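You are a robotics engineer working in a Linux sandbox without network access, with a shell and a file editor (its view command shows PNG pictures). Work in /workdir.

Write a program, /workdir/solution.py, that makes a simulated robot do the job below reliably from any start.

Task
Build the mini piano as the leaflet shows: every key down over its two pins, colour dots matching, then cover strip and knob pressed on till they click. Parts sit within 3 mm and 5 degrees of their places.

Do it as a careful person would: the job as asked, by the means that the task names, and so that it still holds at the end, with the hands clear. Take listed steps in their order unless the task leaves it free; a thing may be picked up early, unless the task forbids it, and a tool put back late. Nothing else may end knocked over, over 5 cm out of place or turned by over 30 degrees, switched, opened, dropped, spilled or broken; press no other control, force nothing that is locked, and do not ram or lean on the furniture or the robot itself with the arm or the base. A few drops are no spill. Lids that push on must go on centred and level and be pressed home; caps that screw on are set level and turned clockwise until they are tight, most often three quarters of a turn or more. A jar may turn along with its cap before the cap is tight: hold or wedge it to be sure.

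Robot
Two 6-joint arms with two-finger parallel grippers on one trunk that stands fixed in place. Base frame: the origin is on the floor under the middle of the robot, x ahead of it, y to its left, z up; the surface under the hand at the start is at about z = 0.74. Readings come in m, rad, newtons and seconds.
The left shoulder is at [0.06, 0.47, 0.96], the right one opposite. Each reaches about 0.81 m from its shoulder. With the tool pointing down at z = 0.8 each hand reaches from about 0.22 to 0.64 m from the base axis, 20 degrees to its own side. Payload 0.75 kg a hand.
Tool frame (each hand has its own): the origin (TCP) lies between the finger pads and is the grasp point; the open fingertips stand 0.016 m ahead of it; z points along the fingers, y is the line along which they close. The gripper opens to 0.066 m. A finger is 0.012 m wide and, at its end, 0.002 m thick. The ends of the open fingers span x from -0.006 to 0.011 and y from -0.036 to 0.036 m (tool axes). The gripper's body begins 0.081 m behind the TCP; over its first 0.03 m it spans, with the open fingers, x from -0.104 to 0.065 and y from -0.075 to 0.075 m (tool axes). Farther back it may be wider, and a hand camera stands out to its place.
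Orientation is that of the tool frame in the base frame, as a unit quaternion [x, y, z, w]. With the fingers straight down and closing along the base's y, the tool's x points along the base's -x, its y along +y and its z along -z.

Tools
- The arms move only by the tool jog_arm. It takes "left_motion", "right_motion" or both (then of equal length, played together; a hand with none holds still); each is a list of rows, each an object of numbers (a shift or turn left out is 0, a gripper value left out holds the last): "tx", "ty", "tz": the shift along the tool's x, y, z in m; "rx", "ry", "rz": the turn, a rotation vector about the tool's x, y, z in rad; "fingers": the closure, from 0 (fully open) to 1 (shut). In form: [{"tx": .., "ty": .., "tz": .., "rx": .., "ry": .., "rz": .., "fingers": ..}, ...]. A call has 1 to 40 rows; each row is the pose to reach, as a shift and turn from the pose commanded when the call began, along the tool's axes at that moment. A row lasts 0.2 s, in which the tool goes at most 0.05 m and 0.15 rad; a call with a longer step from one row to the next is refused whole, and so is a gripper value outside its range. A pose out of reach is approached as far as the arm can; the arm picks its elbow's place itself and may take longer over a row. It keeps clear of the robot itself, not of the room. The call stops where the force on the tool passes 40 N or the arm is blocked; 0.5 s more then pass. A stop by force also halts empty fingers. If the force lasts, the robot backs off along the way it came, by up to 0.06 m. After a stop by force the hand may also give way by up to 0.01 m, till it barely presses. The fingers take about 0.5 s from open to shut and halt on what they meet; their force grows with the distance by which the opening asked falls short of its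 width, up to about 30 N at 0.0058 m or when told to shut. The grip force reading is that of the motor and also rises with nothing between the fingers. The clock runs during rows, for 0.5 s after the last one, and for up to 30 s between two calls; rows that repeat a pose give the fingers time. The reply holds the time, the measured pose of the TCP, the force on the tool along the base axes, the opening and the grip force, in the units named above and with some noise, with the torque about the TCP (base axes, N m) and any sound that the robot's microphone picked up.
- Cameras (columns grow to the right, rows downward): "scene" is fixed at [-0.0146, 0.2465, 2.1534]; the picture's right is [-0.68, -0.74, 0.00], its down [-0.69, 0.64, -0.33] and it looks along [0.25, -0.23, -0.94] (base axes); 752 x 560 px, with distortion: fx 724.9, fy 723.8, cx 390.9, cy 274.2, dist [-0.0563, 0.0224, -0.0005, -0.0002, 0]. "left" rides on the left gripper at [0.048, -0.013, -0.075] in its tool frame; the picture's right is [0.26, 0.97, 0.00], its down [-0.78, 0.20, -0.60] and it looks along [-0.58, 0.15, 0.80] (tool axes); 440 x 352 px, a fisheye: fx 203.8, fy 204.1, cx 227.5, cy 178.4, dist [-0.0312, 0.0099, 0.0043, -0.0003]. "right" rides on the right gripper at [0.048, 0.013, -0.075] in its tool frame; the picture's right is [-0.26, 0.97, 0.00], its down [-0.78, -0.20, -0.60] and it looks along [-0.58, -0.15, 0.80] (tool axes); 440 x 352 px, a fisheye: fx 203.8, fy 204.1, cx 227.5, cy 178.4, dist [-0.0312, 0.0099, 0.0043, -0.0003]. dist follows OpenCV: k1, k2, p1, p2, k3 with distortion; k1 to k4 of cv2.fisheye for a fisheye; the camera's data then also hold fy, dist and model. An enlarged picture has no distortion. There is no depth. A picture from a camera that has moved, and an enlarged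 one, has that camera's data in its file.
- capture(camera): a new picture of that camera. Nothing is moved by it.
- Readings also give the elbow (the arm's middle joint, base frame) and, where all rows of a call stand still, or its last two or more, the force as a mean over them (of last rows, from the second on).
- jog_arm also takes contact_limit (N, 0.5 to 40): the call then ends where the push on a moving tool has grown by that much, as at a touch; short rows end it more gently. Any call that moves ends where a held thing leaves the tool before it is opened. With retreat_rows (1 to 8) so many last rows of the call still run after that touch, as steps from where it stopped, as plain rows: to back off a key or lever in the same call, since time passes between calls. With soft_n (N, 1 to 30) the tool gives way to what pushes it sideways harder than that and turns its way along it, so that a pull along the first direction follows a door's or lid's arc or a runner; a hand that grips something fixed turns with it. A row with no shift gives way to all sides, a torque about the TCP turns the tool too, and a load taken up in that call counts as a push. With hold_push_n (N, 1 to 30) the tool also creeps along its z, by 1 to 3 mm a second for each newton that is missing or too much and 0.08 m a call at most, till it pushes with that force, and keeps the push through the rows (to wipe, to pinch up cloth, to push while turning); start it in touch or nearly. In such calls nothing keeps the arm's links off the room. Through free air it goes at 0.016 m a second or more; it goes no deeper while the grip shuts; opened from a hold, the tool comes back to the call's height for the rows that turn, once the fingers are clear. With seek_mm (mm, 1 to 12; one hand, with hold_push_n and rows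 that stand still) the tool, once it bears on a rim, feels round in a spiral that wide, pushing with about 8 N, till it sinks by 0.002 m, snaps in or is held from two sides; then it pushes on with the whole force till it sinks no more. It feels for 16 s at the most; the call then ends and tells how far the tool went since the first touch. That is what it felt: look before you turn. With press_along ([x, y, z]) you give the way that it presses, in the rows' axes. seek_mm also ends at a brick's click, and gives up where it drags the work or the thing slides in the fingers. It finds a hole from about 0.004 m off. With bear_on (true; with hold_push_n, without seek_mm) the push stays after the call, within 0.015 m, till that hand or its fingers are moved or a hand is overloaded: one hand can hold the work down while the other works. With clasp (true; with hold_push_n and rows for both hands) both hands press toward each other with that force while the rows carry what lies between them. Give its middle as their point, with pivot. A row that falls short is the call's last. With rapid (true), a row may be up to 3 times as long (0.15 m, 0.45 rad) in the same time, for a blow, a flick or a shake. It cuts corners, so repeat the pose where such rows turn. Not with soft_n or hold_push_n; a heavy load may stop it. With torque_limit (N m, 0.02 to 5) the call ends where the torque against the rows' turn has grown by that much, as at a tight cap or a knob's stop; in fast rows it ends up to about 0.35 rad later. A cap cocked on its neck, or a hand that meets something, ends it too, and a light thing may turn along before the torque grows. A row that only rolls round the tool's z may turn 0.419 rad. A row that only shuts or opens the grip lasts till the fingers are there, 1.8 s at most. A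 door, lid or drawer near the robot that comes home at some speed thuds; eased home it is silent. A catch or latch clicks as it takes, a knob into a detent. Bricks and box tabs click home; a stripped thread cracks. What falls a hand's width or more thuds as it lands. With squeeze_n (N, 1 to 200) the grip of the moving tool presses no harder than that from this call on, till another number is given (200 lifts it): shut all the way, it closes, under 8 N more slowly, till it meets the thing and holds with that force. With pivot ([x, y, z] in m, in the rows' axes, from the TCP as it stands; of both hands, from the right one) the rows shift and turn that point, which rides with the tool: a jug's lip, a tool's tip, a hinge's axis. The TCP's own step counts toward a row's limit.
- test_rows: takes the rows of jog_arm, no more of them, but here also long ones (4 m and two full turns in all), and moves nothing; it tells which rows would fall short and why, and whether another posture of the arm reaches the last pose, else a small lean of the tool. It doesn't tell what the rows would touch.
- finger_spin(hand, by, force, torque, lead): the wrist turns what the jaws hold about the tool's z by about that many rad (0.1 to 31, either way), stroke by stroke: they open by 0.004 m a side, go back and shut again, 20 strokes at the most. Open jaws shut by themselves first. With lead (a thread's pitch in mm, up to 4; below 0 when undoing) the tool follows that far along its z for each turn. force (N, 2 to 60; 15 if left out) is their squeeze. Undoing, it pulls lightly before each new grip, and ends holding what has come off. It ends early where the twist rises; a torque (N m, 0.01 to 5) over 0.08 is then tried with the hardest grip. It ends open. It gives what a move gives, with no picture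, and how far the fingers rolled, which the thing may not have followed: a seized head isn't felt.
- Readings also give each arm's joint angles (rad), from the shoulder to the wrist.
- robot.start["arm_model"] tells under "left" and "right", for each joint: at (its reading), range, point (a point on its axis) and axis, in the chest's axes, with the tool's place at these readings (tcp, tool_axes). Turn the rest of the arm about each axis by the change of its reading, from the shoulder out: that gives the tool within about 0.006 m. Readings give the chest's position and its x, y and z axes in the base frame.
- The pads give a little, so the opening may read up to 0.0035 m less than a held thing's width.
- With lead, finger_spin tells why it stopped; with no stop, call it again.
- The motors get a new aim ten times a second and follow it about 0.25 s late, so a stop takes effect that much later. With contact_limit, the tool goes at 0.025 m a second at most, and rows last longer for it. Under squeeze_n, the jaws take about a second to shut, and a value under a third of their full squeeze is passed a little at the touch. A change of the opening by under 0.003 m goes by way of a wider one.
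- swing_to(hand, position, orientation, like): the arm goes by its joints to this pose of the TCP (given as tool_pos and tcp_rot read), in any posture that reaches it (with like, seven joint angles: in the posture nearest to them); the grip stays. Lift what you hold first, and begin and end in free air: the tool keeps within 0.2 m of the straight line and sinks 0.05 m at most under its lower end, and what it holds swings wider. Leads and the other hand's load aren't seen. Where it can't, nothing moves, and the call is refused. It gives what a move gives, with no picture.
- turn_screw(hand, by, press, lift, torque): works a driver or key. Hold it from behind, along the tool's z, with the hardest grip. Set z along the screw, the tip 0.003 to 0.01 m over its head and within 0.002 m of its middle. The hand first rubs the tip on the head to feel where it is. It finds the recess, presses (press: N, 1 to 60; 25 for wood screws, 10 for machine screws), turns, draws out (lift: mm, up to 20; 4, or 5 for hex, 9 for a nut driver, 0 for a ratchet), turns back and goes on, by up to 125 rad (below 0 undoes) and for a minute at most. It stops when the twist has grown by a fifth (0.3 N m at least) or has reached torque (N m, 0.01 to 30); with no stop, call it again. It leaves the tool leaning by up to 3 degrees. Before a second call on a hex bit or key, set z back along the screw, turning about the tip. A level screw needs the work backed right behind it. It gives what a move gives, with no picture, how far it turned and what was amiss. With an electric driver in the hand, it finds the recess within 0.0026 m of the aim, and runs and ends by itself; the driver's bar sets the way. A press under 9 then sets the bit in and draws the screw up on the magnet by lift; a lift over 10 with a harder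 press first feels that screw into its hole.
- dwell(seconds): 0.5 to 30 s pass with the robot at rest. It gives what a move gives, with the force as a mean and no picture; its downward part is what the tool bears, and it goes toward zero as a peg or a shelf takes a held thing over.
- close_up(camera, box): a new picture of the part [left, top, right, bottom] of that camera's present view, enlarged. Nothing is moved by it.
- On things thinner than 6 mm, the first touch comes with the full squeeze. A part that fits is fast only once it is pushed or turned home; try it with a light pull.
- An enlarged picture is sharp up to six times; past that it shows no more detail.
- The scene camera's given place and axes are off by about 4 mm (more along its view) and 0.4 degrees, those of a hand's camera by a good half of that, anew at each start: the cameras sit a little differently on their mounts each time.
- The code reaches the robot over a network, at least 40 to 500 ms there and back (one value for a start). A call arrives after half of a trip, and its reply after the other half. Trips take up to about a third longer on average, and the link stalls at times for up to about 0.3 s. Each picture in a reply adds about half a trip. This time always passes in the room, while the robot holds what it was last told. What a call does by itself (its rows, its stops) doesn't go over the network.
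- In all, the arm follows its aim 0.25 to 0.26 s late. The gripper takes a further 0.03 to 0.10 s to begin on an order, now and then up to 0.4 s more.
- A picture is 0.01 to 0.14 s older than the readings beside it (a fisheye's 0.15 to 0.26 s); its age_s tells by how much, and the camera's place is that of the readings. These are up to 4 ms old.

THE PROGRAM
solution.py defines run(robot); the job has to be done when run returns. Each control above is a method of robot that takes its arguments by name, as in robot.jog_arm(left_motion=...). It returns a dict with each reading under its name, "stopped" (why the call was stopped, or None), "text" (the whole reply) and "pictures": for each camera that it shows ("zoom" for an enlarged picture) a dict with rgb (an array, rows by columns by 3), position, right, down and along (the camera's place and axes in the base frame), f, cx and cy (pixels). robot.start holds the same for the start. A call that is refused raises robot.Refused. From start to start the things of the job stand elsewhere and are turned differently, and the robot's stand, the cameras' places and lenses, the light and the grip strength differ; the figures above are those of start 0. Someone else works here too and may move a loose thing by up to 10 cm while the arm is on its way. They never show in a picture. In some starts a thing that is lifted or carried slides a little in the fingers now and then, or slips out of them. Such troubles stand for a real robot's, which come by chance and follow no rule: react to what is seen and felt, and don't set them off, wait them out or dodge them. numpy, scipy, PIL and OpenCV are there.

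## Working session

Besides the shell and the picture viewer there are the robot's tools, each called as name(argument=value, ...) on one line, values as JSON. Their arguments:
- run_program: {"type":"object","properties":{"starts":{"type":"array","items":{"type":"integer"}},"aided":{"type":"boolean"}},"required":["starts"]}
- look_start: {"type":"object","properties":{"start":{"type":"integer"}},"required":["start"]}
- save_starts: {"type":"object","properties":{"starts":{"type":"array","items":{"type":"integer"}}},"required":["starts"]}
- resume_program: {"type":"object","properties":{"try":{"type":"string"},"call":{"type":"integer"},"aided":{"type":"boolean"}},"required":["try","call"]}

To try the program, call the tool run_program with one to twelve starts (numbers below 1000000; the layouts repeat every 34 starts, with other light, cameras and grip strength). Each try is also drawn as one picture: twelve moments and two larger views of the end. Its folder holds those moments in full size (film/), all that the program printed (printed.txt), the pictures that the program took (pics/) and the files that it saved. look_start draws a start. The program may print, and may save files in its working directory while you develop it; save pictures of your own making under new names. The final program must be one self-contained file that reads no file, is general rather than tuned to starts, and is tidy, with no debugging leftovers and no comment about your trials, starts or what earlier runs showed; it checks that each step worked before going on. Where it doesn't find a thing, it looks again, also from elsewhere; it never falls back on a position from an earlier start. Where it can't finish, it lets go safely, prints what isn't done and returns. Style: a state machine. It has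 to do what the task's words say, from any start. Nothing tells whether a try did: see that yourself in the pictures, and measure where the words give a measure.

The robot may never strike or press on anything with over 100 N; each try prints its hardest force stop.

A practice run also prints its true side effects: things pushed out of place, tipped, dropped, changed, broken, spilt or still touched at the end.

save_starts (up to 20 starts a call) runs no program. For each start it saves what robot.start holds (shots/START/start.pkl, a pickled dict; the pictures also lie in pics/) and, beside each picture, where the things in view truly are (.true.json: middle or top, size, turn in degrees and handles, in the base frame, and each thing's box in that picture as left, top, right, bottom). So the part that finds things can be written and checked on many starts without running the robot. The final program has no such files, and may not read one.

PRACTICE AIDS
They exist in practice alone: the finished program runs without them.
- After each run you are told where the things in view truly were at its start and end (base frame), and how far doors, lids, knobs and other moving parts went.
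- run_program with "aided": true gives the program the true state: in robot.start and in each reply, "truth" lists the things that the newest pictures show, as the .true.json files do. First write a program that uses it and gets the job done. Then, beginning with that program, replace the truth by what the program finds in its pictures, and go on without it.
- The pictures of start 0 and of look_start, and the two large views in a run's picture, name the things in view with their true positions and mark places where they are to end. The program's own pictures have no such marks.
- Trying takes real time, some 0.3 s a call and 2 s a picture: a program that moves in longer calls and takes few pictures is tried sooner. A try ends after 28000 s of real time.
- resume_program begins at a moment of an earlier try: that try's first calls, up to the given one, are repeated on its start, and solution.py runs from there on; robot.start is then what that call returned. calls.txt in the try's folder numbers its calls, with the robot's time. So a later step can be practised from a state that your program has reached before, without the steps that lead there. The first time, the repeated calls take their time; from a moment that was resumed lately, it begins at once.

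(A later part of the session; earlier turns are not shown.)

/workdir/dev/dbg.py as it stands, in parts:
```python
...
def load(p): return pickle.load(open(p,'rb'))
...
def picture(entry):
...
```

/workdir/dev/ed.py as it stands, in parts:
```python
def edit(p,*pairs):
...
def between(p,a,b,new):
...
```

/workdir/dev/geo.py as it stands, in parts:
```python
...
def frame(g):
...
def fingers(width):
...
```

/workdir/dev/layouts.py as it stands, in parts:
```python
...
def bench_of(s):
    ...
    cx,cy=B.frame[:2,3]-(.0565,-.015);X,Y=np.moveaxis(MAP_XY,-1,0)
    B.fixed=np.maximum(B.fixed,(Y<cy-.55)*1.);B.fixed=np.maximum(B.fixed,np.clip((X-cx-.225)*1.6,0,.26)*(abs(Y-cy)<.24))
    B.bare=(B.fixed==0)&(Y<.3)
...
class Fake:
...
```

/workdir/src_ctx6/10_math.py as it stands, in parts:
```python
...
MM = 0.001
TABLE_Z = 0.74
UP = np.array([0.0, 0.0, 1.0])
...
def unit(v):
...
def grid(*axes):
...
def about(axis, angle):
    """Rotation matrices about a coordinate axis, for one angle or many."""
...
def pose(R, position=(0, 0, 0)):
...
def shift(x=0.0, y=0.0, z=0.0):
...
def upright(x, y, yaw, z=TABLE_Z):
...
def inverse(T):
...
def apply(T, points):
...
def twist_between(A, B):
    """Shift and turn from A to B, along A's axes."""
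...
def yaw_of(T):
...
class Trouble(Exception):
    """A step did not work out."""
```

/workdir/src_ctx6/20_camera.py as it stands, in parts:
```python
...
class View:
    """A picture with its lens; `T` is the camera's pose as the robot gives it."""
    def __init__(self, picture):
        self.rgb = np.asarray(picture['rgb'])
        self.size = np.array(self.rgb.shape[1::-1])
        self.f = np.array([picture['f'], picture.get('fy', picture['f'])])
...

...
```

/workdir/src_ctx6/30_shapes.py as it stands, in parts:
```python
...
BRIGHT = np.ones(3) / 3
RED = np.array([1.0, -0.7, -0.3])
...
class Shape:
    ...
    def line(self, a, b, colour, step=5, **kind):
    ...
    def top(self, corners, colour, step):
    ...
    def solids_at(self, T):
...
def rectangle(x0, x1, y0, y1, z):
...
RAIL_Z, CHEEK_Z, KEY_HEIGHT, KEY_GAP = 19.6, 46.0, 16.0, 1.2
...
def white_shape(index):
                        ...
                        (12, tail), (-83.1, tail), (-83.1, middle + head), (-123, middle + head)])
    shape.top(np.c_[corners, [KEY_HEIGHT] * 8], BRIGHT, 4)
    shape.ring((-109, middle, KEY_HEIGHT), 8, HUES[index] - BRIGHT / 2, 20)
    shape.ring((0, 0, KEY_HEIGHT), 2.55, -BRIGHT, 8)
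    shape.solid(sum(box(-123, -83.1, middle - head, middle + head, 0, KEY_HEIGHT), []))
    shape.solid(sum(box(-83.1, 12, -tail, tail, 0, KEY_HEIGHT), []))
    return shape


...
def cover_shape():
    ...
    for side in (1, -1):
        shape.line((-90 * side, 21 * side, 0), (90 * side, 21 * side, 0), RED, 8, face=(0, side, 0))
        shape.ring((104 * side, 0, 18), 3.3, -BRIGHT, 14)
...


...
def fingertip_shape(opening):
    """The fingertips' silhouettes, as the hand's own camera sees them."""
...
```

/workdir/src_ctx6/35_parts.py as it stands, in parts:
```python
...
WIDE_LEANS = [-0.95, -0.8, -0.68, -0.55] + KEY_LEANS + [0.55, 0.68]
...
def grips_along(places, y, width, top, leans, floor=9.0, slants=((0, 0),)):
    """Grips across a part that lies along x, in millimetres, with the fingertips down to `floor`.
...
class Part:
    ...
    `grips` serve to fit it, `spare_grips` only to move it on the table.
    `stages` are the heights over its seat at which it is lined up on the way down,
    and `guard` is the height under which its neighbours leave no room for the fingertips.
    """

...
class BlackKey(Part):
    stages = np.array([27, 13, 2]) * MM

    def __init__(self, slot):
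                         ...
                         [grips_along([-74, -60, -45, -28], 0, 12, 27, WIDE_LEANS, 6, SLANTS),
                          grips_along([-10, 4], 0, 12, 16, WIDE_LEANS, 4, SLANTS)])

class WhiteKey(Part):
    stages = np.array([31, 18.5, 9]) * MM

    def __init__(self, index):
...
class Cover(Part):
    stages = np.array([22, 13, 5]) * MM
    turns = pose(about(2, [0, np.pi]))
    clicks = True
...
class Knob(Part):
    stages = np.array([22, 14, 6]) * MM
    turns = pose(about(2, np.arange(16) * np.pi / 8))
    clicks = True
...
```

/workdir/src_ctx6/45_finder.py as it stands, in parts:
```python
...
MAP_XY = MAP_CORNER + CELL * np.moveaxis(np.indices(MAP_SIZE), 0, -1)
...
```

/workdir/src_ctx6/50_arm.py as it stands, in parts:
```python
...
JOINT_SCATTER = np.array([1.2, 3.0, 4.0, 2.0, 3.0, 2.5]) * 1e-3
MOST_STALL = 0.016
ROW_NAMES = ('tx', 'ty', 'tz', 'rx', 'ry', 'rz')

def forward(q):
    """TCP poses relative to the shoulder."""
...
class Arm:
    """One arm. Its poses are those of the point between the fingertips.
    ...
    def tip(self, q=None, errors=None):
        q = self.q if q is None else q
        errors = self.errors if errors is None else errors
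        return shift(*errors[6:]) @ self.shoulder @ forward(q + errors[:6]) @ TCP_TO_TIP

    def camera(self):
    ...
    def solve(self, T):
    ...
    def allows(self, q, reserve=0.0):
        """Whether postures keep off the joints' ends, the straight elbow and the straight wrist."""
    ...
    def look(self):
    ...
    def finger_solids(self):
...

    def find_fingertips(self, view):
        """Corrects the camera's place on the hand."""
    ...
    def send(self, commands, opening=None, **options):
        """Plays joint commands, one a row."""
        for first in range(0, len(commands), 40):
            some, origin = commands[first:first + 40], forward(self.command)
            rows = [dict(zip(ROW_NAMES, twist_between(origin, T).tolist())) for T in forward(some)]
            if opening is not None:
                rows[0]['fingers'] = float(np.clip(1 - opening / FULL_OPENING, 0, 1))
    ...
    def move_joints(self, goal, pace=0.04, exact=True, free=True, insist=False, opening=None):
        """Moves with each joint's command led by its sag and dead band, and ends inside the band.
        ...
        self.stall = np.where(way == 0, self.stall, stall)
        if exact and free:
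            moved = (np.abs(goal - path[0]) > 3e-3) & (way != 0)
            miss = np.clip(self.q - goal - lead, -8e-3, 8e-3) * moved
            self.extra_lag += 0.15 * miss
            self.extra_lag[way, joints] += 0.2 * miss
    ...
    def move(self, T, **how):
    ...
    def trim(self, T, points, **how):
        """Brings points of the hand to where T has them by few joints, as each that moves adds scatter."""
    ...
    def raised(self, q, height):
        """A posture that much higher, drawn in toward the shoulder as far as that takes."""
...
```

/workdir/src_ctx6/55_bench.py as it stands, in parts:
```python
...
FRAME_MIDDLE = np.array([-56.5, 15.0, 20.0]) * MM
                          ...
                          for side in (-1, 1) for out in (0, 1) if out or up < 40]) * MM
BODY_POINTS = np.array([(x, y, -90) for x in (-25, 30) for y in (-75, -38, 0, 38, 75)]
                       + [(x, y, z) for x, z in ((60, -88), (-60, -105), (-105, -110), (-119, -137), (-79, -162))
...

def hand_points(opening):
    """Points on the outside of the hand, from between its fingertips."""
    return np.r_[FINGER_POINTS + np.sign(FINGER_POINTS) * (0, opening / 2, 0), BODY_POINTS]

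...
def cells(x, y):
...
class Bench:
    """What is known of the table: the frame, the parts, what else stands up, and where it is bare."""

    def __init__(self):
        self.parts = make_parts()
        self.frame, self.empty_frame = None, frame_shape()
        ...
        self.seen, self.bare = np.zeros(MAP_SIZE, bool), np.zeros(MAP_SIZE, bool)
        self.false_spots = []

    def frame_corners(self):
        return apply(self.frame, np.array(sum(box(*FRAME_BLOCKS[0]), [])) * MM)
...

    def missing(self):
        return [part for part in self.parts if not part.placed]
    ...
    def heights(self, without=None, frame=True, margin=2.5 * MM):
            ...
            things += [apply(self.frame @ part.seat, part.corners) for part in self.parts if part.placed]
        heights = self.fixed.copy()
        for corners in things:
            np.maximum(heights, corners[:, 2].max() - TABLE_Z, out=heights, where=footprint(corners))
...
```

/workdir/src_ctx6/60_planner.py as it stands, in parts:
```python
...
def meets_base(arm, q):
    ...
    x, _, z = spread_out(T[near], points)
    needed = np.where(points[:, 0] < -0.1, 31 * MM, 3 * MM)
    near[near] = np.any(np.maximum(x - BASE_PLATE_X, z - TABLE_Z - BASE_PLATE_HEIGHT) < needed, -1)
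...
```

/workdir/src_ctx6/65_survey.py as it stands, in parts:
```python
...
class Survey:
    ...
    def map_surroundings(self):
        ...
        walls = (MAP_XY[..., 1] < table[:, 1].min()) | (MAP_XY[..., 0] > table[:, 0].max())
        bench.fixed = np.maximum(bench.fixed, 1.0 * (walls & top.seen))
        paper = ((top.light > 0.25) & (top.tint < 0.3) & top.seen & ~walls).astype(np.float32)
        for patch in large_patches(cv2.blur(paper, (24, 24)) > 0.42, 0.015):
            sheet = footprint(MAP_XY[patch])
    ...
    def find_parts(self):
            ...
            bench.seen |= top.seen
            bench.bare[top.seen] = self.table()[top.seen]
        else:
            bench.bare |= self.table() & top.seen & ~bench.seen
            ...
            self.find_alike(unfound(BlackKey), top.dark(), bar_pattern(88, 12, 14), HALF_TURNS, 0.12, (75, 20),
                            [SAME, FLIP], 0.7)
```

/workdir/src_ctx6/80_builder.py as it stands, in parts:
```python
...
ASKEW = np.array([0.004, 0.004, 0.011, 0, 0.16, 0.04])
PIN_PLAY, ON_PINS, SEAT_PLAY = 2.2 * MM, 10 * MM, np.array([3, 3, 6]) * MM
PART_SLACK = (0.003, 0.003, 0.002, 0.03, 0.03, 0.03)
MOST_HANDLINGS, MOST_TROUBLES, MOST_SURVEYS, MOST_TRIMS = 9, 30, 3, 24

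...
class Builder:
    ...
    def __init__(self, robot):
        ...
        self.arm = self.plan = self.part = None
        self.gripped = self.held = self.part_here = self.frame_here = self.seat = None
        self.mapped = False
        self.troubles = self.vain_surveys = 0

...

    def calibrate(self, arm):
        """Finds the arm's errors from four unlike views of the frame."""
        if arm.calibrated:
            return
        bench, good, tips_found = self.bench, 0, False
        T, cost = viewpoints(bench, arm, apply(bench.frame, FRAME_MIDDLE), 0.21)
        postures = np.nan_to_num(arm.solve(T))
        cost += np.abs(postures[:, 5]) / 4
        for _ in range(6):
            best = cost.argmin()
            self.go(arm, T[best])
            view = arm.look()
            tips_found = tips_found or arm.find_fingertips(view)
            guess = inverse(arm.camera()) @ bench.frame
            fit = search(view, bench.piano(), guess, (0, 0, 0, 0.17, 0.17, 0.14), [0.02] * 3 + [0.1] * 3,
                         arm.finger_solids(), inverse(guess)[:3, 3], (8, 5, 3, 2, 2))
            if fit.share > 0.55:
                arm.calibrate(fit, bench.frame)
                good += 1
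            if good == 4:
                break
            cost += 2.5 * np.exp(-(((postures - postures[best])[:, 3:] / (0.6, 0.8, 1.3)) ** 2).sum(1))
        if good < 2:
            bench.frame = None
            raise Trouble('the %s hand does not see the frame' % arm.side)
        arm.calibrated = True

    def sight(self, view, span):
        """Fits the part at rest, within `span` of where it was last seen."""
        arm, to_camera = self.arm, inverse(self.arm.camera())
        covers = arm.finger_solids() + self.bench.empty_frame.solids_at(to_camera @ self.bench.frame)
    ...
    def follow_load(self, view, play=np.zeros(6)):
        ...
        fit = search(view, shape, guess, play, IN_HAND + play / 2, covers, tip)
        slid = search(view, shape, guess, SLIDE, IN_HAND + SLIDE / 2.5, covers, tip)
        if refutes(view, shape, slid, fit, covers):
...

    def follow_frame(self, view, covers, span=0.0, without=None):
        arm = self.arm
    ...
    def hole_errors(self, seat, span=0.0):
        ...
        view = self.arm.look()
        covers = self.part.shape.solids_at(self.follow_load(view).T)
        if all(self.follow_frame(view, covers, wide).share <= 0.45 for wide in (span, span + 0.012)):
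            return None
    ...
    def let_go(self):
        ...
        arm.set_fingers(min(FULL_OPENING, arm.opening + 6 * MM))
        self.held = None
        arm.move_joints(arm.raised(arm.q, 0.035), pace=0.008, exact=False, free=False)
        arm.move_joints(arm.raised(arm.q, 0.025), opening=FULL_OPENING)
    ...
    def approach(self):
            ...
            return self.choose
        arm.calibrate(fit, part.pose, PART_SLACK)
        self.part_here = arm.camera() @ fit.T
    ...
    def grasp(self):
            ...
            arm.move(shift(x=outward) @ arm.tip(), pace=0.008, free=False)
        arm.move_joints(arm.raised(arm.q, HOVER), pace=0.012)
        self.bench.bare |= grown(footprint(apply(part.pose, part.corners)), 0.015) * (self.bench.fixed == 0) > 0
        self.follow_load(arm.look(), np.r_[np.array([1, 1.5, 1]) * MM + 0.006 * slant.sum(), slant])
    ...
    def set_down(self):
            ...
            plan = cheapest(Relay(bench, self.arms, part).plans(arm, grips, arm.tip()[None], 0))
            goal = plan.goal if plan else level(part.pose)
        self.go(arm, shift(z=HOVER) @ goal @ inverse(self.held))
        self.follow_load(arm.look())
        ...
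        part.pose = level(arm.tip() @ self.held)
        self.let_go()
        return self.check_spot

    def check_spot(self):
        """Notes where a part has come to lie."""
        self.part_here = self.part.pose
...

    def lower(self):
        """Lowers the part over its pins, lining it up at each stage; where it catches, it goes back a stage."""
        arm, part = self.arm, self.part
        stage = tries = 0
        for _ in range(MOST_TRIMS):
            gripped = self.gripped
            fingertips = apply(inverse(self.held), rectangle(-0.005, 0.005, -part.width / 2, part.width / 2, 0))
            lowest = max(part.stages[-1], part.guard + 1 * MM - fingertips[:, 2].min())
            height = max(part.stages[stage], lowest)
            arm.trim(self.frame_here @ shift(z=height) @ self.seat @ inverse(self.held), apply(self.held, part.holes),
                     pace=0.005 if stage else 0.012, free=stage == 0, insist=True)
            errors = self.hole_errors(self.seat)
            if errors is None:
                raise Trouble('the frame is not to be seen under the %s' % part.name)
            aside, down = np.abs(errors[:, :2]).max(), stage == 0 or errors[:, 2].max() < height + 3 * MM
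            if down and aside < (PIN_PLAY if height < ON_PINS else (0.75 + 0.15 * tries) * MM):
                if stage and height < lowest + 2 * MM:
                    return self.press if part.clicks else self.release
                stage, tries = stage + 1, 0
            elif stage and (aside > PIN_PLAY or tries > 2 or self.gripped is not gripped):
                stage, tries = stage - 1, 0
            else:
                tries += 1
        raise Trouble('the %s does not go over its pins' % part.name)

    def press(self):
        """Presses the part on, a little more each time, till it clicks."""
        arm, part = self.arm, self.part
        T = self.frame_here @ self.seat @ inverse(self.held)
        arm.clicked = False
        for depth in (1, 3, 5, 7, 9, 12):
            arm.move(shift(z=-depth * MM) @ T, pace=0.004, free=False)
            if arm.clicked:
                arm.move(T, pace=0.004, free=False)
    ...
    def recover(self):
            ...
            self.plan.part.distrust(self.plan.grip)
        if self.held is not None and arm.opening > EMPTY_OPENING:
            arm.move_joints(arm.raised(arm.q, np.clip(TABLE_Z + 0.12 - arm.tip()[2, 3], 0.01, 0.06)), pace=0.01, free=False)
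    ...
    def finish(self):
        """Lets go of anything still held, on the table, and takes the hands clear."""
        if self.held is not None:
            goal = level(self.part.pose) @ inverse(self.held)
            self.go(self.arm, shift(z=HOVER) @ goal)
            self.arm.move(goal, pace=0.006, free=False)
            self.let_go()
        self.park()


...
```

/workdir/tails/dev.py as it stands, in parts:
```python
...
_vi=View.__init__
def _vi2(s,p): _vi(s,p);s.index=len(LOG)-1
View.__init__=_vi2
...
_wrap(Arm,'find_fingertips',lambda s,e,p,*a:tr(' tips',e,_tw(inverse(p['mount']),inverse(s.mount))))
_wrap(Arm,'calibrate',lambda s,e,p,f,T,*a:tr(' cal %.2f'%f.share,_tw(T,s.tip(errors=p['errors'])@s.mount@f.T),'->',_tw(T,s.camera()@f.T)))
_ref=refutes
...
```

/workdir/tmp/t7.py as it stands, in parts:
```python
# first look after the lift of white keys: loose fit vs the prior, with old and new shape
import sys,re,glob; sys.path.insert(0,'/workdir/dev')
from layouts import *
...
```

View /workdir/tmp/b.png

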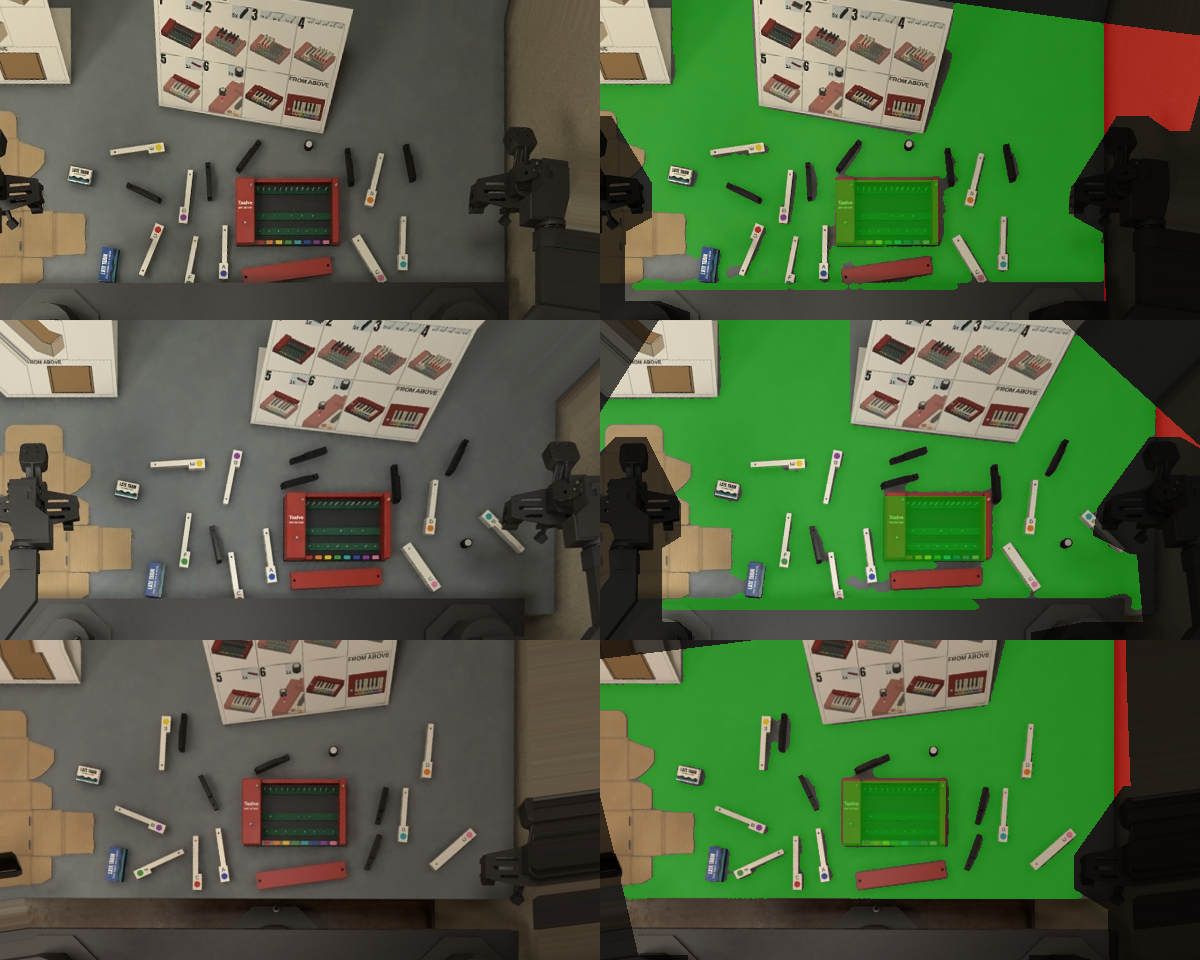

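```bash
cd /workdir && cat > tmp/ap1.py <<'E'
import sys; sys.path.insert(0,'/workdir/dev')
from ed import *
# 1 wall
edit('src/55_bench.py',"        self.false_spots = []\n","        self.false_spots = []\n        self.right_end = -0.58\n",
 "        heights = self.fixed.copy()\n","        heights = np.where(MAP_XY[..., 1] < self.right_end, 1.0, self.fixed)\n",
 '''    """What is known of the table: the frame, the parts, what else stands up, and where it is bare."""''',
 '''    """What is known of the table: the frame, the parts, what else stands up, and where it is bare.

    All beyond `right_end`, the least y at which the table is known to go on, is taken for wall.
    """''')
edit('src/65_survey.py','''            bench.bare[top.seen] = self.table()[top.seen]
''','''            bench.bare[top.seen] = self.table()[top.seen]
''','''        bench.fixed = np.maximum(bench.fixed, 1.0 * (walls & top.seen))
''','''        bench.fixed = np.maximum(bench.fixed, 1.0 * (walls & top.seen))
        bench.right_end = min(bench.right_end, table[:, 1].min() + 0.01)
''','''                            [SAME, FLIP], 0.7)
''','''                            [SAME, FLIP], 0.7)
        for part in bench.missing():
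            if part.pose is not None:
                bench.right_end = min(bench.right_end, apply(part.pose, part.corners)[:, 1].min() - 0.07)
''')
# 2 blocked arm
edit('src/50_arm.py','''        """Plays joint commands, one a row."""
''','''        """Plays joint commands, one a row."""
        gap = twist_between(forward(self.command), forward(commands[0])).reshape(2, 3)
        extra = int(np.max(np.linalg.norm(gap, axis=1) / (0.045, 0.14)))
        commands = [*np.linspace(self.command, commands[0], 2 * extra + 2)[1:-1], *commands]
''','''        if exact and free:
''','''        if exact and free:
            if np.linalg.norm((forward(goal) - forward(self.q))[:3, 3]) > MOST_MISS:
                raise Trouble('the %s arm does not get to where it is sent' % self.side)
''','MOST_STALL = 0.016\n','MOST_STALL, MOST_MISS = 0.016, 0.025\n')
# 3 fingertips
edit('src/20_camera.py',"        self.rgb = np.asarray(picture['rgb'])\n","        self.picture, self.rgb = picture, np.asarray(picture['rgb'])\n")
between('src/50_arm.py','    def find_fingertips','        errors = self.errors\n        for _','''    def find_fingertips(self, views):
        """Corrects the camera's place on the hand. The dark fingers stand out in the brightest of many views."""
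        blend = View({**views[0].picture, 'rgb': np.max([view.rgb for view in views], 0)})
        fit = search(blend, fingertip_shape(self.opening), inverse(self.mount), (0.005, 0.005, 0.007, 0, 0, 0),
                     [0.004] * 3 + [0.002] * 3, reaches=(3, 2, 2))
        if fit.share > 0.7:
            self.mount = inverse(fit.T)
        return fit.share > 0.7

    def calibrate(self, q, fit, true_pose, slack):
        """Corrects `errors` by a fit, made in posture q, of something whose pose is known to within `slack`."""
        noise = np.linalg.inv(fit.information + np.eye(6)) + np.diag(slack) ** 2
        miss = lambda errors: twist_between(true_pose, self.tip(q, errors) @ self.mount @ fit.T)
''')
between('src/80_builder.py','    def calibrate(self, arm):','    def sight(','''    def calibrate(self, arm):
        """Finds the arm's fingertips and errors from four unlike views of the frame."""
        if arm.calibrated:
            return
        bench, views, fits = self.bench, [], []
        T, cost = viewpoints(bench, arm, apply(bench.frame, FRAME_MIDDLE), 0.21)
        postures = np.nan_to_num(arm.solve(T))
        cost += np.abs(postures[:, 5]) / 4
        for _ in range(7):
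            best = cost.argmin()
            self.go(arm, T[best])
            views.append(arm.look())
            guess = inverse(arm.camera()) @ bench.frame
            fit = search(views[-1], bench.piano(), guess, (0, 0, 0, 0.17, 0.17, 0.14), [0.02] * 3 + [0.1] * 3,
                         arm.finger_solids(), inverse(guess)[:3, 3], (8, 5, 3, 2, 2))
            if fit.share > 0.55:
                fits.append((arm.q, fit))
            if len(fits) >= 4 and arm.find_fingertips(views):
                break
            cost += 2.5 * np.exp(-(((postures - postures[best])[:, 3:] / (0.6, 0.8, 1.3)) ** 2).sum(1))
        if len(fits) < 2:
            bench.frame = None
            raise Trouble('the %s hand does not see the frame' % arm.side)
        if len(fits) < 4:
            arm.find_fingertips(views)
        for q, fit in fits:
            arm.calibrate(q, fit, bench.frame, FRAME_SLACK)
        arm.calibrated = True

''')
edit('src/80_builder.py','PART_SLACK = (0.003, 0.003, 0.002, 0.03, 0.03, 0.03)\n','FRAME_SLACK = (0.001, 0.001, 0.001, 0.004, 0.004, 0.004)\nPART_SLACK = (0.003, 0.003, 0.002, 0.03, 0.03, 0.03)\n',
 'arm.calibrate(fit, part.pose, PART_SLACK)','arm.calibrate(arm.q, fit, part.pose, PART_SLACK)')
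edit('tails/dev.py',"lambda s,e,p,f,T,*a:tr(' cal %.2f'%f.share,_tw(T,s.tip(errors=p['errors'])@s.mount@f.T),'->',_tw(T,s.camera()@f.T))","lambda s,e,p,q,f,T,*a:tr(' cal %.2f'%f.share,_tw(T,s.tip(q,p['errors'])@s.mount@f.T),'->',_tw(T,s.tip(q)@s.mount@f.T))",
 "_vi(s,p);s.index=len(LOG)-1","_vi(s,p);s.index=len(LOG)-1")
# 6 models
edit('src/30_shapes.py','''    shape.top(np.c_[corners, [KEY_HEIGHT] * 8], BRIGHT, 4)
''','''    shape.top(np.c_[corners, [KEY_HEIGHT] * 8], BRIGHT, 4)
    foot = np.c_[corners, [0] * 8]
    for a, b in zip(np.roll(foot, 1, 0), foot):
        if np.linalg.norm(b - a) > 3:
            shape.line(a, b, BRIGHT, 4, face=unit(np.cross(b - a, UP)), least=0.03)
''',"shape.line((-90 * side, 21 * side, 0), (90 * side, 21 * side, 0), RED","shape.line((90 * side, 21 * side, 0), (-90 * side, 21 * side, 0), RED")
E
python3 tmp/ap1.py && python3 build.py tails/dev.py && cat tmp/t7.py | head -50; cat tmp/det3.py; cat tmp/body.py
```

```text
# first look after the lift of white keys: loose fit vs the prior, with old and new shape
import sys,re,glob; sys.path.insert(0,'/workdir/dev')
from layouts import *
def new_shape(index,least=.03,noise=.9,colour=BRIGHT):
    s=white_shape(index);middle=head_offset(index);tail,head=(SLOT_WIDTH[WHITE_SLOTS[index]] - KEY_GAP) / 2, (23.5 - KEY_GAP) / 2
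    c=np.array([(-123, middle - head), (-83.1, middle - head), (-83.1, -tail), (12, -tail),(12, tail), (-83.1, tail), (-83.1, middle + head), (-123, middle + head)]);c=np.c_[c,[0]*8]
    s.noise=noise
    for a,b in zip(c,np.roll(c,-1,0)):
        if np.linalg.norm(b-a)>3: s.line(a,b,colour,4,face=unit(np.cross(b-a,UP)),least=least)
    return s
rows=[]
for d in sorted(glob.glob('/workdir/runs/019*')+glob.glob('/workdir/runs/020*')):
    if 'start44' in d: continue
    st,log=load(d+'/log.pkl');L=open(d+'/trace.txt').read();F=load(d+'/fits.pkl')
    for m in re.finditer(r'## (\w+) key: (\w+) arm, seat\n.*? x (\S+) ',L):
        if m[1]=='black': continue
        n=re.compile(r'\[(\d+)\] \S+ +(load|## Trouble|-> choose)').search(L,m.end())
        if n[2]!='load': continue
        i=int(n[1]);t=re.search(r'\[(\d+)\] \S+ +tips True \[(.*)\]',''.join(l for l in L.splitlines(True) if ' tips ' in l and log[int(l[1:l.index(']')])][1]['camera']==m[2]))
        A=Arm(Fake(st),m[2]);A.mount=inverse(nudge(inverse(A.mount),np.array(t[2].split(),float)/1e3));A.read(log[i-1][2]);v=picture(log[i]);T0=[f for f in F if f[0]==i][0][3];k=list(DOTS).index(m[1])
        cov=A.finger_solids();tip=inverse(A.mount@T0)[:3,3];o=[]
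        for sh in (white_shape(k),new_shape(k)):
            f=search(v,sh,T0,np.zeros(6),IN_HAND+np.array([1,1.5,1,0,0,0])*MM/2,cov,tip);s=search(v,sh,T0,SLIDE,IN_HAND+SLIDE/2.5,cov,tip)
            w=twist_between(T0,s.T)*1e3;o+=[f.share,s.share,refutes(v,sh,s,f,cov),w[1],w[2],*(twist_between(T0,f.T)*1e3)[1:3]]
        rows.append([float(m[3]),k]+o)
        if o[2] or o[9]: print(d[-11:],i,m[1],m[3],np.array(o).round(2).tolist())
R=np.array(rows)
for x in (1,-1):
    r=R[R[:,0]==x];print(x,len(r),'mean',r[:,2:].mean(0).round(2).tolist(),'\n  sd',r[:,2:].std(0).round(2).tolist(),'min share',r[:,[2,9]].min(0).round(2).tolist())
import sys,time; sys.path.insert(0,'/workdir/dev')
from layouts import *
ims=[]
for s in map(int,sys.argv[1:]):
    st,log=load('runs/016_start%d/log.pkl'%s);R=Fake(st);arms=[Arm(R,'left'),Arm(R,'right')]
    i=[k for k,l in enumerate(log) if l[0]=='capture'][0];[a.read(log[i-1][2]) for a in arms]
    v=View(log[i][2]['pictures']['scene']);B=Bench();t0=time.time();Z=[(np.array(l[1]['box']),l[2]['pictures']['zoom']) for l in log if l[0]=='close_up']
    def enlarge(box):
        b,z=min(Z,key=lambda z:abs(z[0]-box).sum());return View(z) if abs(b-box).max()<45 else v
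    S=Survey(B,v,v.T,[p@v.T for a in arms for p in a.link_solids()],enlarge);Tr=bench_of(s);M=[];om=S.measure
    def measure(view,camera,shape,poses,*a):
        r=om(view,camera,shape,poses,*a);c=apply(r[1],shape.edges['point'].mean(0));q=min([q for q in Tr.parts if q.pose is not None],key=lambda q:np.linalg.norm(apply(q.pose,q.middle)-c))
        d=np.linalg.norm(apply(q.pose,q.middle)-c);M.append('%s%.2f'%(q.name[:3] if d<.035 else 'X%d:'%len(shape.edges),r[0]));return r
    S.measure=measure;ok=S.find_frame();S.map_surroundings();S.find_parts()
    print(s,twist_between(Tr.frame,B.frame)[[0,1,5]]*1e3,' '.join(M),'%.0fs'%(time.time()-t0))
    print('   ',' '.join(p.name[:3]+('-' if p.pose is None else '%.0f'%min([np.abs(apply(p.pose@u,p.corners)-apply(q.pose,p.corners)).max()*1e3 for q in Tr.parts for u in p.turns if q.name==p.name and q.pose is not None]+[999])) for p in B.parts))
    uv=v.pixels(apply(inverse(v.T),np.dstack([MAP_XY,np.full(MAP_SIZE,.755)])));im=sample(v.rgb,uv);im[~S.top.seen]//=3;im[...,2][S.top.bare]=200;H=B.heights(margin=0)
    for lv in (.005,.1,.5): cv2.drawContours(im,cv2.findContours((H>lv).astype(np.uint8),1,1)[0],-1,(0,255,0),1)
    ims.append(im[::-1,::-1][:,20:570])
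save('tmp/a.png',tile(ims,3))
import sys,re; sys.path.insert(0,'/workdir/dev')
from layouts import *
for tag in sys.argv[1:]:
    d,st,log=load_run(tag);R=Fake(st);A={s:Arm(R,s) for s in ('left','right')};C={}
    for i,(n,k,r) in enumerate(log):
        if n=='swing_to': a=A[k['hand']];C[a.side]=inverse(a.shoulder)@pose(Rotation.from_quat(k['orientation']).as_matrix(),k['position']);a.read(r)
        if n=='jog_arm':
            s=[s for s in A if s+'_motion' in k][0];a=A[s]
            Ts=np.array([nudge(C[s],np.array([w[x] for x in ROW_NAMES])) for w in k[s+'_motion']]);C[s]=Ts[-1];a.read(r)
            if 'short by' in r['text']:
                m=re.search(r'row (\d+) \(.*short by (\S+) m',r['text']);T=a.shoulder@Ts[int(m[1])-1]@TCP_TO_TIP;P=apply(T,hand_points(FULL_OPENING));c=np.maximum(P[:,0]-BASE_PLATE_X,P[:,2]-TABLE_Z-BASE_PLATE_HEIGHT)
                print(tag,i,s,'row',m[1],'of',len(Ts),m[2],'tip',T[:3,3]*1e3,'x',T[:3,0]*10,'z',T[:3,2]*10,'q',backward(Ts[int(m[1])-1]),'room %.0f'%(c.min()*1e3),hand_points(FULL_OPENING)[c.argmin()]*1e3,P[c.argmin()]*1e3)
                C[s]=forward(a.q)
```

```bash
cd /workdir && cat > tmp/ap2.py <<'E'
import sys; sys.path.insert(0,'/workdir/dev')
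from ed import *
edit('src/80_builder.py','''            if len(fits) >= 4 and arm.find_fingertips(views):
''','''            if len(views) >= 4 and arm.find_fingertips(views) and len(fits) >= 4:
''','''        if len(fits) < 4:
            arm.find_fingertips(views)
''','')
between('src/80_builder.py','        slid = search(view, shape, guess, SLIDE','    def follow_frame','''        slid = search(view, shape, guess, SLIDE + play, IN_HAND + (SLIDE + play) / 2.5, covers, tip)
        if slid.share > 0.55 and refutes(view, shape, slid, fit, covers):
            print('The %s has slid in the fingers.' % self.part.name)
            fit, self.gripped = slid, arm.mount @ slid.T
        self.held = arm.mount @ fit.T if fit.share > LEAST_SHARE else self.gripped
        return fit

''')
edit('src/80_builder.py','''        covers = self.part.shape.solids_at(self.follow_load(view).T)
''','''        load = self.follow_load(view)
        if load.share <= LEAST_SHARE:
            raise Trouble('the %s is not to be seen in the fingers' % self.part.name)
        covers = self.part.shape.solids_at(load.T)
''','PIN_PLAY, ON_PINS, SEAT_PLAY = 2.2 * MM, 10 * MM, np.array([3, 3, 6]) * MM\n','PIN_PLAY, SEAT_PLAY = 2.2 * MM, np.array([3, 3, 6]) * MM\nLEAST_SHARE = 0.35\n',
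'self.gripped = self.held = self.part_here','self.taken = self.gripped = self.held = self.part_here',
'''        arm.move_joints(arm.raised(arm.q, HOVER), pace=0.012)
        self.bench.bare |=''','''        self.taken = arm.q
        arm.move_joints(arm.raised(arm.q, HOVER), pace=0.012)
        self.bench.bare |=''',
'''            goal = plan.goal if plan else level(part.pose)
''','''            if plan is None:
                return self.put_back
            goal = plan.goal
''','''    def check_spot(self):
''','''    def put_back(self):
        """Returns the held part to where it was taken."""
        arm = self.arm
        self.go(arm, arm.tip(arm.raised(self.taken, HOVER)))
        arm.move_joints(self.taken, pace=0.006, free=False)
        self.part.pose = level(arm.tip() @ self.held)
        self.let_go()
        return self.check_spot

    def check_spot(self):
''')
between('src/80_builder.py','    def lower(self):','    def press(self):','''    def lower(self):
        """Lowers the part over its pins, lining it up at each stage; where it catches, it goes back a stage.

        A white key's head is aimed a little away from the neighbour that it may land on.
        """
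        arm, part, crowded = self.arm, self.part, self.bench.crowded_side(self.part)
        stage, tries, aim = 0, 0, -0.5 * MM * crowded
        for _ in range(MOST_TRIMS):
            gripped, seat = self.gripped, self.seat @ pose(about(2, -aim / part.length))
            fingertips = apply(inverse(self.held), rectangle(-0.005, 0.005, -part.width / 2, part.width / 2, 0))
            lowest = max(part.stages[-1], part.guard + 1 * MM - fingertips[:, 2].min())
            height = max(part.stages[stage], lowest)
            arm.trim(self.frame_here @ shift(z=height) @ seat @ inverse(self.held), apply(self.held, part.holes),
                     pace=0.005 if stage else 0.012, free=stage == 0, insist=True)
            errors = self.hole_errors(seat)
            if errors is None:
                raise Trouble('the frame is not to be seen under the %s' % part.name)
            aside, down = np.abs(errors[:, :2]).max(), stage == 0 or errors[:, 2].max() < height + 3 * MM
            lined_up = down and aside < (0.75 + 0.15 * tries) * MM
            on_pins = aside < PIN_PLAY and np.all(errors[:, 2] < part.engaged)
            if stage and (on_pins or lined_up and height < lowest + 2 * MM):
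                return self.press if part.clicks else self.release
            if lined_up:
                stage, tries = stage + 1, 0
            elif stage and (aside > PIN_PLAY or tries > 2 * down or self.gripped is not gripped):
                if isinstance(part, WhiteKey) and not down and errors[1, 2] < KEY_HEIGHT + 2 * MM:
                    aim = np.clip(aim - 0.5 * MM * (crowded or np.sign(errors[1, 1])), -1.2 * MM, 1.2 * MM)
                stage, tries = stage - 1, 0
            else:
                tries += 1
        raise Trouble('the %s does not go over its pins' % part.name)

''')
between('src/80_builder.py','''        if self.held is not None and arm.opening > EMPTY_OPENING:''','''        self.let_go()
        if self.part is not None''','''        if self.held is not None:
            rise = np.clip(TABLE_Z + 0.12 - arm.tip()[2, 3], 0.01, 0.06)
            arm.move_joints(arm.raised(arm.q, rise), pace=0.01, free=False)
            if arm.opening > EMPTY_OPENING:
                self.failed_to_put += 1
                return self.put_back if self.failed_to_put > 2 else self.set_down
''')
edit('src/80_builder.py','''        self.troubles = self.vain_surveys = 0''','''        self.troubles = self.vain_surveys = self.failed_to_put = 0''',
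'''        self.held = None
        arm.move_joints(arm.raised(arm.q, 0.035)''','''        self.held, self.failed_to_put = None, 0
        arm.move_joints(arm.raised(arm.q, 0.035)''',
'''            goal = level(self.part.pose) @ inverse(self.held)
            self.go(self.arm, shift(z=HOVER) @ goal)
            self.arm.move(goal, pace=0.006, free=False)
            self.let_go()
''','''            self.put_back()
''')
edit('src/35_parts.py','''    `stages` are the heights over its seat at which it is lined up on the way down,
    and `guard` is the height under which its neighbours leave no room for the fingertips.
''','''    `stages` are the heights over its seat at which it is lined up on the way down, `engaged` those under
    which its holes are on their pins, and `guard` that under which its neighbours leave the fingertips no room.
''','    stages = np.array([27, 13, 2]) * MM\n','    stages, engaged = np.array([27, 13, 2]) * MM, np.array([16, 6.5]) * MM\n',
'    stages = np.array([31, 18.5, 9]) * MM\n','    stages, engaged = np.array([31, 18.5, 9]) * MM, np.array([18, 13.5]) * MM\n',
'    stages = np.array([22, 13, 5]) * MM\n','    stages, engaged = np.array([22, 13, 5]) * MM, 8 * MM\n',
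'    stages = np.array([22, 14, 6]) * MM\n','    stages, engaged = np.array([22, 14, 6]) * MM, 9 * MM\n',
'''                          grips_along([-10, 4], 0, 12, 16''','''                          grips_along([-68, -50, -30], 0, 12, 27, WIDE_LEANS, 17, grid([-0.14, 0, 0.14], [0])),
                          grips_along([-10, 4], 0, 12, 16''')
edit('src/55_bench.py','''    def missing(self):''','''    def crowded_side(self, part):
        """For a white key with just one white neighbour, the sign of y on that side; else zero."""
        keys = [key for key in self.parts if isinstance(key, WhiteKey)]
        return sum(part.index - key.index for key in keys
                   if part in keys and key.placed and abs(part.index - key.index) == 1)

    def missing(self):''')
between('src/55_bench.py','BODY_POINTS =','\n\ndef hand_points','''CAMERA_OUTLINE = [(65, -110), (64, -85), (47, -85), (-43, -93), (-60, -100), (-76, -102), (-92, -103), (-109, -105),
                  (-117, -121), (-124, -137), (-82, -166)]
BODY_POINTS = np.array([(x, y, -86) for x in (-28, 2, 33) for y in np.linspace(-79, 79, 9) if x != 2 or abs(y) > 60]
                       + [(x, y, z) for x, z in CAMERA_OUTLINE for y in (-30, -10, 10, 30)]
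                       + rectangle(-50, 50, -50, 50, -200)) * MM
''')
edit('src/60_planner.py',"needed = np.where(points[:, 0] < -0.1, 31 * MM, 3 * MM)","needed = np.select([points[:, 0] < -0.1, points[:, 0] > 0.06], [25 * MM, 19 * MM], 1 * MM)")
edit('dev/layouts.py',"B.fixed=np.maximum(B.fixed,(Y<cy-.55)*1.);","B.right_end=cy-.54;B.fixed=np.maximum(B.fixed,(Y<cy-.55)*1.);")
E
python3 tmp/ap2.py && python3 build.py tails/dev.py && export OMP_NUM_THREADS=1 && (timeout 550 python3 tmp/plan1.py 3 7 17 24 0 > tmp/p1.txt 2>&1 & timeout 550 python3 tmp/plan1.py 6 12 22 26 28 > tmp/p2.txt 2>&1; wait; cat tmp/p1.txt tmp/p2.txt)
```

```text
3 21 11s Ls:bla2 Lr:bla5 Lr:bla6/0.1,0.0 Ls:red1 Lr:yel4 Lr:gre4 Lr:blu3 Lr:pur4
7 20 10s Ls:bla3 Lr:bla4 Rr:bla8/0.4,0.0 Ls:red1 Lr:yel4 Lr:gre4 Lr:pur4
17 21 10s Ls:bla2 Lr:bla4 Lr:bla7/0.4,0.0 Ls:red1 Lr:yel7/0.3,0.0 Lr:gre3 Lr:blu4 Lr:pur4
24 25 15s Ls:bla2 Lr:bla4 Lr:bla4 Ls:red1 Lr:yel4 Lr:gre3 Lr:blu4/0.1,0.0 Lr:pur3 Rd:cov6 Rd:cov5 Rd:cov5 Rd:cov5 Rd:cov5 STUCK cover strip
0 19 8s Lr:yel4 Lr:gre3 Lr:pur3 Rr:cov5/0.2,0.0
mem 236.008
6 21 15s Lr:bla4 Lr:bla4 Rr:bla5/0.3,0.0 Lr:yel8/0.4,0.0 Lr:gre3 Lr:pur4
12 22 11s Lr:bla6/0.3,0.0 Lr:bla4 Rr:bla7/0.4,0.0 Ls:red1 Lr:yel4 Lr:gre4 Lr:blu3 Lr:pur4
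22 22 14s Ls:bla0 Ls:bla1 Lr:bla5 Ls:red0 Ls:yel0 Lr:gre3 Lr:pur3 Rd:cov5 Rd:cov5 Rd:cov5 Rd:cov5 Rd:cov5 STUCK cover strip
26 21 11s Ls:bla2 Lr:bla4 Lr:bla4 Ls:red1 Rr:ora4/0.1,0.0 Lr:yel8/0.4,0.0 Lr:gre4 Lr:pur4
28 20 8s Lr:bla4 Lr:bla4 Ls:red3 Lr:yel4 Lr:gre3 Lr:pur4
mem 266.916
```

```bash
cd /workdir && cat > tmp/x.py <<'E'
import sys,time; sys.path.insert(0,'/workdir/dev')
from layouts import *
for s in map(int,sys.argv[1:]):
    B=bench_of(s);R=Fake(load('shots/%d/start.pkl'%s));arms=[Arm(R,'right'),Arm(R,'left')]
    for p in B.parts[:13]: p.placed=True
    p=B.parts[13]
    print(s,'frame',B.frame[:2,3]*1e3)
    for k in range(3):
        print(' at',p.pose[:2,3]*1e3,'yaw %.2f'%yaw_of(p.pose),'direct',[round(x.cost,1) for x in direct_plans(B,arms,p)],'onward',onward_costs(B,arms,p,p.pose[None]),'drag',[round(x.cost,1) for x in drag_plans(B,arms,p)],'seat',[seat_costs(B,a,p,p.grips)[0] for a in arms])
        P=next_plan(B,arms,[p]);print('  ',P.way,P.cost);p.pose=P.goal
        if P.way=='seat': break
E
python3 tmp/x.py 22 24
```

```text
22 frame [419.5 -97. ]
 at [217. -82.] yaw 1.71 direct [np.float64(inf), np.float64(inf)] onward [inf] drag [np.float64(5.4), np.float64(5.8)] seat [array([0.2, 0. , 0. , 0. , 0.2, 0.2, 0. , 0. , 0. , 0.2]), array([inf, inf, inf, inf, inf, inf, inf, inf, inf, inf])]
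   drag 5.448237642597559
 at [ 241. -157.] yaw 1.79 direct [np.float64(inf), np.float64(inf)] onward [inf] drag [np.float64(4.6), np.float64(inf)] seat [array([0.2, 0. , 0. , 0. , 0.2, 0.2, 0. , 0. , 0. , 0.2]), array([inf, inf, inf, inf, inf, inf, inf, inf, inf, inf])]
   drag 4.625012278556825
 at [ 241. -157.] yaw 1.79 direct [np.float64(inf), np.float64(inf)] onward [inf] drag [np.float64(4.6), np.float64(inf)] seat [array([0.2, 0. , 0. , 0. , 0.2, 0.2, 0. , 0. , 0. , 0.2]), array([inf, inf, inf, inf, inf, inf, inf, inf, inf, inf])]
   drag 4.625012278556825
24 frame [ 419.5 -147. ]
 at [ 201. -147.] yaw 1.59 direct [np.float64(inf), np.float64(inf)] onward [inf] drag [np.float64(5.6), np.float64(inf)] seat [array([0.2, 0. , 0. , 0. , 0.2, 0.2, 0. , 0. , 0. , 0.2]), array([inf, inf, inf, inf, inf, inf, inf, inf, inf, inf])]
   drag 5.577457455948174
 at [ 241. -197.] yaw 1.75 direct [np.float64(inf), np.float64(inf)] onward [inf] drag [np.float64(4.8), np.float64(inf)] seat [array([0.2, 0. , 0. , 0. , 0.2, 0.2, 0. , 0. , 0. , 0.2]), array([inf, inf, inf, inf, inf, inf, inf, inf, inf, inf])]
   drag 4.777207494998473
 at [ 241. -197.] yaw 1.75 direct [np.float64(inf), np.float64(inf)] onward [inf] drag [np.float64(4.8), np.float64(inf)] seat [array([0.2, 0. , 0. , 0. , 0.2, 0.2, 0. , 0. , 0. , 0.2]), array([inf, inf, inf, inf, inf, inf, inf, inf, inf, inf])]
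   drag 4.777207494998473
```

```bash
cd /workdir && cat > tmp/x.py <<'E'
import sys,time; sys.path.insert(0,'/workdir/dev')
from layouts import *
s=22
B=bench_of(s);R=Fake(load('shots/%d/start.pkl'%s));arms=[Arm(R,'right'),Arm(R,'left')]
for p in B.parts[:13]: p.placed=True
p=B.parts[13];H=B.heights(p);a=arms[0]
for x in np.arange(.233,.256,.002):
    W=upright(x,-.157,1.79);T=(W@(p.turns@p.grips['tip'][:,None])).reshape(-1,4,4);st=strain(a,T);P=hand_points(p.grips['opening'][0]);c=clearance(H,T,P)
    q=a.solve(T);print('%.3f'%x,'allow',a.allows(q,1).astype(int),'base',meets_base(a,q).astype(int),'clear',(c*1e3).round().astype(int))
    for t in T[[4,5]]:
        X=apply(t,P);r=X[:,2]-H[cells(*X.T[:2])]-TABLE_Z;print('      ',P[r.argmin()]*1e3,X[r.argmin()]*1e3,end='')
    print()
E
python3 tmp/x.py 22 24
```

```text
0.233 allow [1 1 1 1 1 1 1 1 1 1 1 1 1 1 1 1 1 1 1 1] base [1 1 1 1 1 1 1 1 1 1 1 1 1 1 1 1 1 1 1 1] clear [-12  10  -8  -1  -5  -5  -1  -8  10 -12  10 -12  -1  -8  -5  -5  -8  -1 -12  10]
       [ 23.5 -55.9 -56. ] [ 173.3 -146.2  805.5]       [-23.5  55.9 -56. ] [ 173.3 -146.2  805.5]
0.235 allow [1 1 1 1 1 1 1 1 1 1 1 1 1 1 1 1 1 1 1 1] base [1 1 1 1 1 1 1 1 1 1 1 1 1 1 1 1 1 1 1 1] clear [-12  10  -8  10  -5  -5  10  -8  10 -12  10 -12  10  -8  -5  -5  -8  10 -12  10]
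       [ 23.5 -55.9 -56. ] [ 175.3 -146.2  805.5]       [-23.5  55.9 -56. ] [ 175.3 -146.2  805.5]
0.237 allow [1 1 1 1 1 1 1 1 1 1 1 1 1 1 1 1 1 1 1 1] base [1 0 1 1 1 1 1 1 0 1 0 1 1 1 1 1 1 1 1 0] clear [-12  10  -8  10   5   5  10  -8  10 -12  10 -12  10  -8   5   5  -8  10 -12  10]
       [ 26.8 -60.7 -66. ] [ 171.9 -144.1  815.5]       [-26.8  60.7 -66. ] [ 171.9 -144.1  815.5]
0.239 allow [1 1 1 1 1 1 1 1 1 1 1 1 1 1 1 1 1 1 1 1] base [1 0 1 1 1 1 1 1 0 1 0 1 1 1 1 1 1 1 1 0] clear [-12  -1   2  10   5   5  10   2  -1 -12  -1 -12  10   2   5   5   2  10 -12  -1]
       [ 26.8 -60.7 -66. ] [ 173.9 -144.1  815.5]       [-26.8  60.7 -66. ] [ 173.9 -144.1  815.5]
0.241 allow [1 1 1 1 1 1 1 1 1 1 1 1 1 1 1 1 1 1 1 1] base [1 0 1 1 1 1 1 1 0 1 0 1 1 1 1 1 1 1 1 0] clear [-4 -1  2  0  1  1  0  2 -1 -4 -1 -4  0  2  1  1  2  0 -4 -1]
       [-10.9  37.7 -18. ] [ 280.1 -159.5  767.5]       [ 10.9 -37.7 -18. ] [ 280.1 -159.5  767.5]
0.243 allow [1 1 1 1 1 1 1 1 1 1 1 1 1 1 1 1 1 1 1 1] base [1 0 1 0 1 1 0 1 0 1 0 1 0 1 1 1 1 0 1 0] clear [-4 -1  2  0  1  1  0  2 -1 -4 -1 -4  0  2  1  1  2  0 -4 -1]
       [-10.9  37.7 -18. ] [ 282.1 -159.5  767.5]       [  0.  -37.7 -18. ] [ 279.7 -148.8  767.5]
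0.245 allow [1 1 1 1 1 1 1 1 1 1 1 1 1 1 1 1 1 1 1 1] base [1 0 1 0 0 0 0 1 0 1 0 1 0 1 0 0 1 0 1 0] clear [ -4 -10   0  -9   1   1  -9   0 -10  -4 -10  -4  -9   0   1   1   0  -9  -4 -10]
       [-10.9  37.7 -18. ] [ 284.1 -159.5  767.5]       [-10.9 -37.7 -18. ] [ 279.4 -138.1  767.5]
0.247 allow [1 1 1 1 1 1 1 1 1 1 1 1 1 1 1 1 1 1 1 1] base [1 0 0 0 0 0 0 0 0 1 0 1 0 0 0 0 0 0 1 0] clear [ -5 -10  -8  -9  -9  -9  -9  -8 -10  -5 -10  -5  -9  -8  -9  -9  -8  -9  -5 -10]
       [-7.6 32.8 -8. ] [ 280.7 -157.3  757.5]       [  0.  -32.8  -8. ] [ 279.1 -149.9  757.5]
0.249 allow [1 1 1 1 1 1 1 1 1 1 1 1 1 1 1 1 1 1 1 1] base [1 0 0 0 0 0 0 0 0 1 0 1 0 0 0 0 0 0 1 0] clear [-10 -10  -9  -9  -9  -9  -9  -9 -10 -10 -10 -10  -9  -9  -9  -9  -9  -9 -10 -10]
       [-7.6 32.8 -8. ] [ 282.7 -157.3  757.5]       [ -7.6 -32.8  -8. ] [ 279.4 -142.4  757.5]
0.251 allow [1 1 1 1 1 1 1 1 1 1 1 1 1 1 1 1 1 1 1 1] base [1 0 0 0 0 0 0 0 0 1 0 1 0 0 0 0 0 0 1 0] clear [-15 -16 -16 -16 -17 -17 -16 -16 -16 -15 -16 -15 -16 -16 -17 -17 -16 -16 -15 -16]
       [-5. 29.  0.] [ 280.4 -155.6  749.5]       [  0. -29.   0.] [ 279.3 -150.7  749.5]
0.253 allow [1 1 1 1 1 1 1 1 1 1 1 1 1 1 1 1 1 1 1 1] base [1 0 0 0 0 0 0 0 0 1 0 1 0 0 0 0 0 0 1 0] clear [-16 -16 -16 -16 -17 -17 -16 -16 -16 -16 -16 -16 -16 -16 -17 -17 -16 -16 -16 -16]
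       [-5. 27.  0.] [ 280.5 -156.   749.5]       [ -5. -29.   0.] [ 280.2 -145.8  749.5]
0.255 allow [1 1 1 1 1 1 1 1 1 1 1 1 1 1 1 1 1 1 1 1] base [0 0 0 0 0 0 0 0 0 1 0 0 0 0 0 0 0 0 1 0] clear [-16 -16 -16 -16 -17 -17 -16 -16 -16 -16 -16 -16 -16 -16 -17 -17 -16 -16 -16 -16]
       [-5. 27.  0.] [ 282.5 -156.   749.5]       [ -5. -27.   0.] [ 280.3 -146.2  749.5]
```

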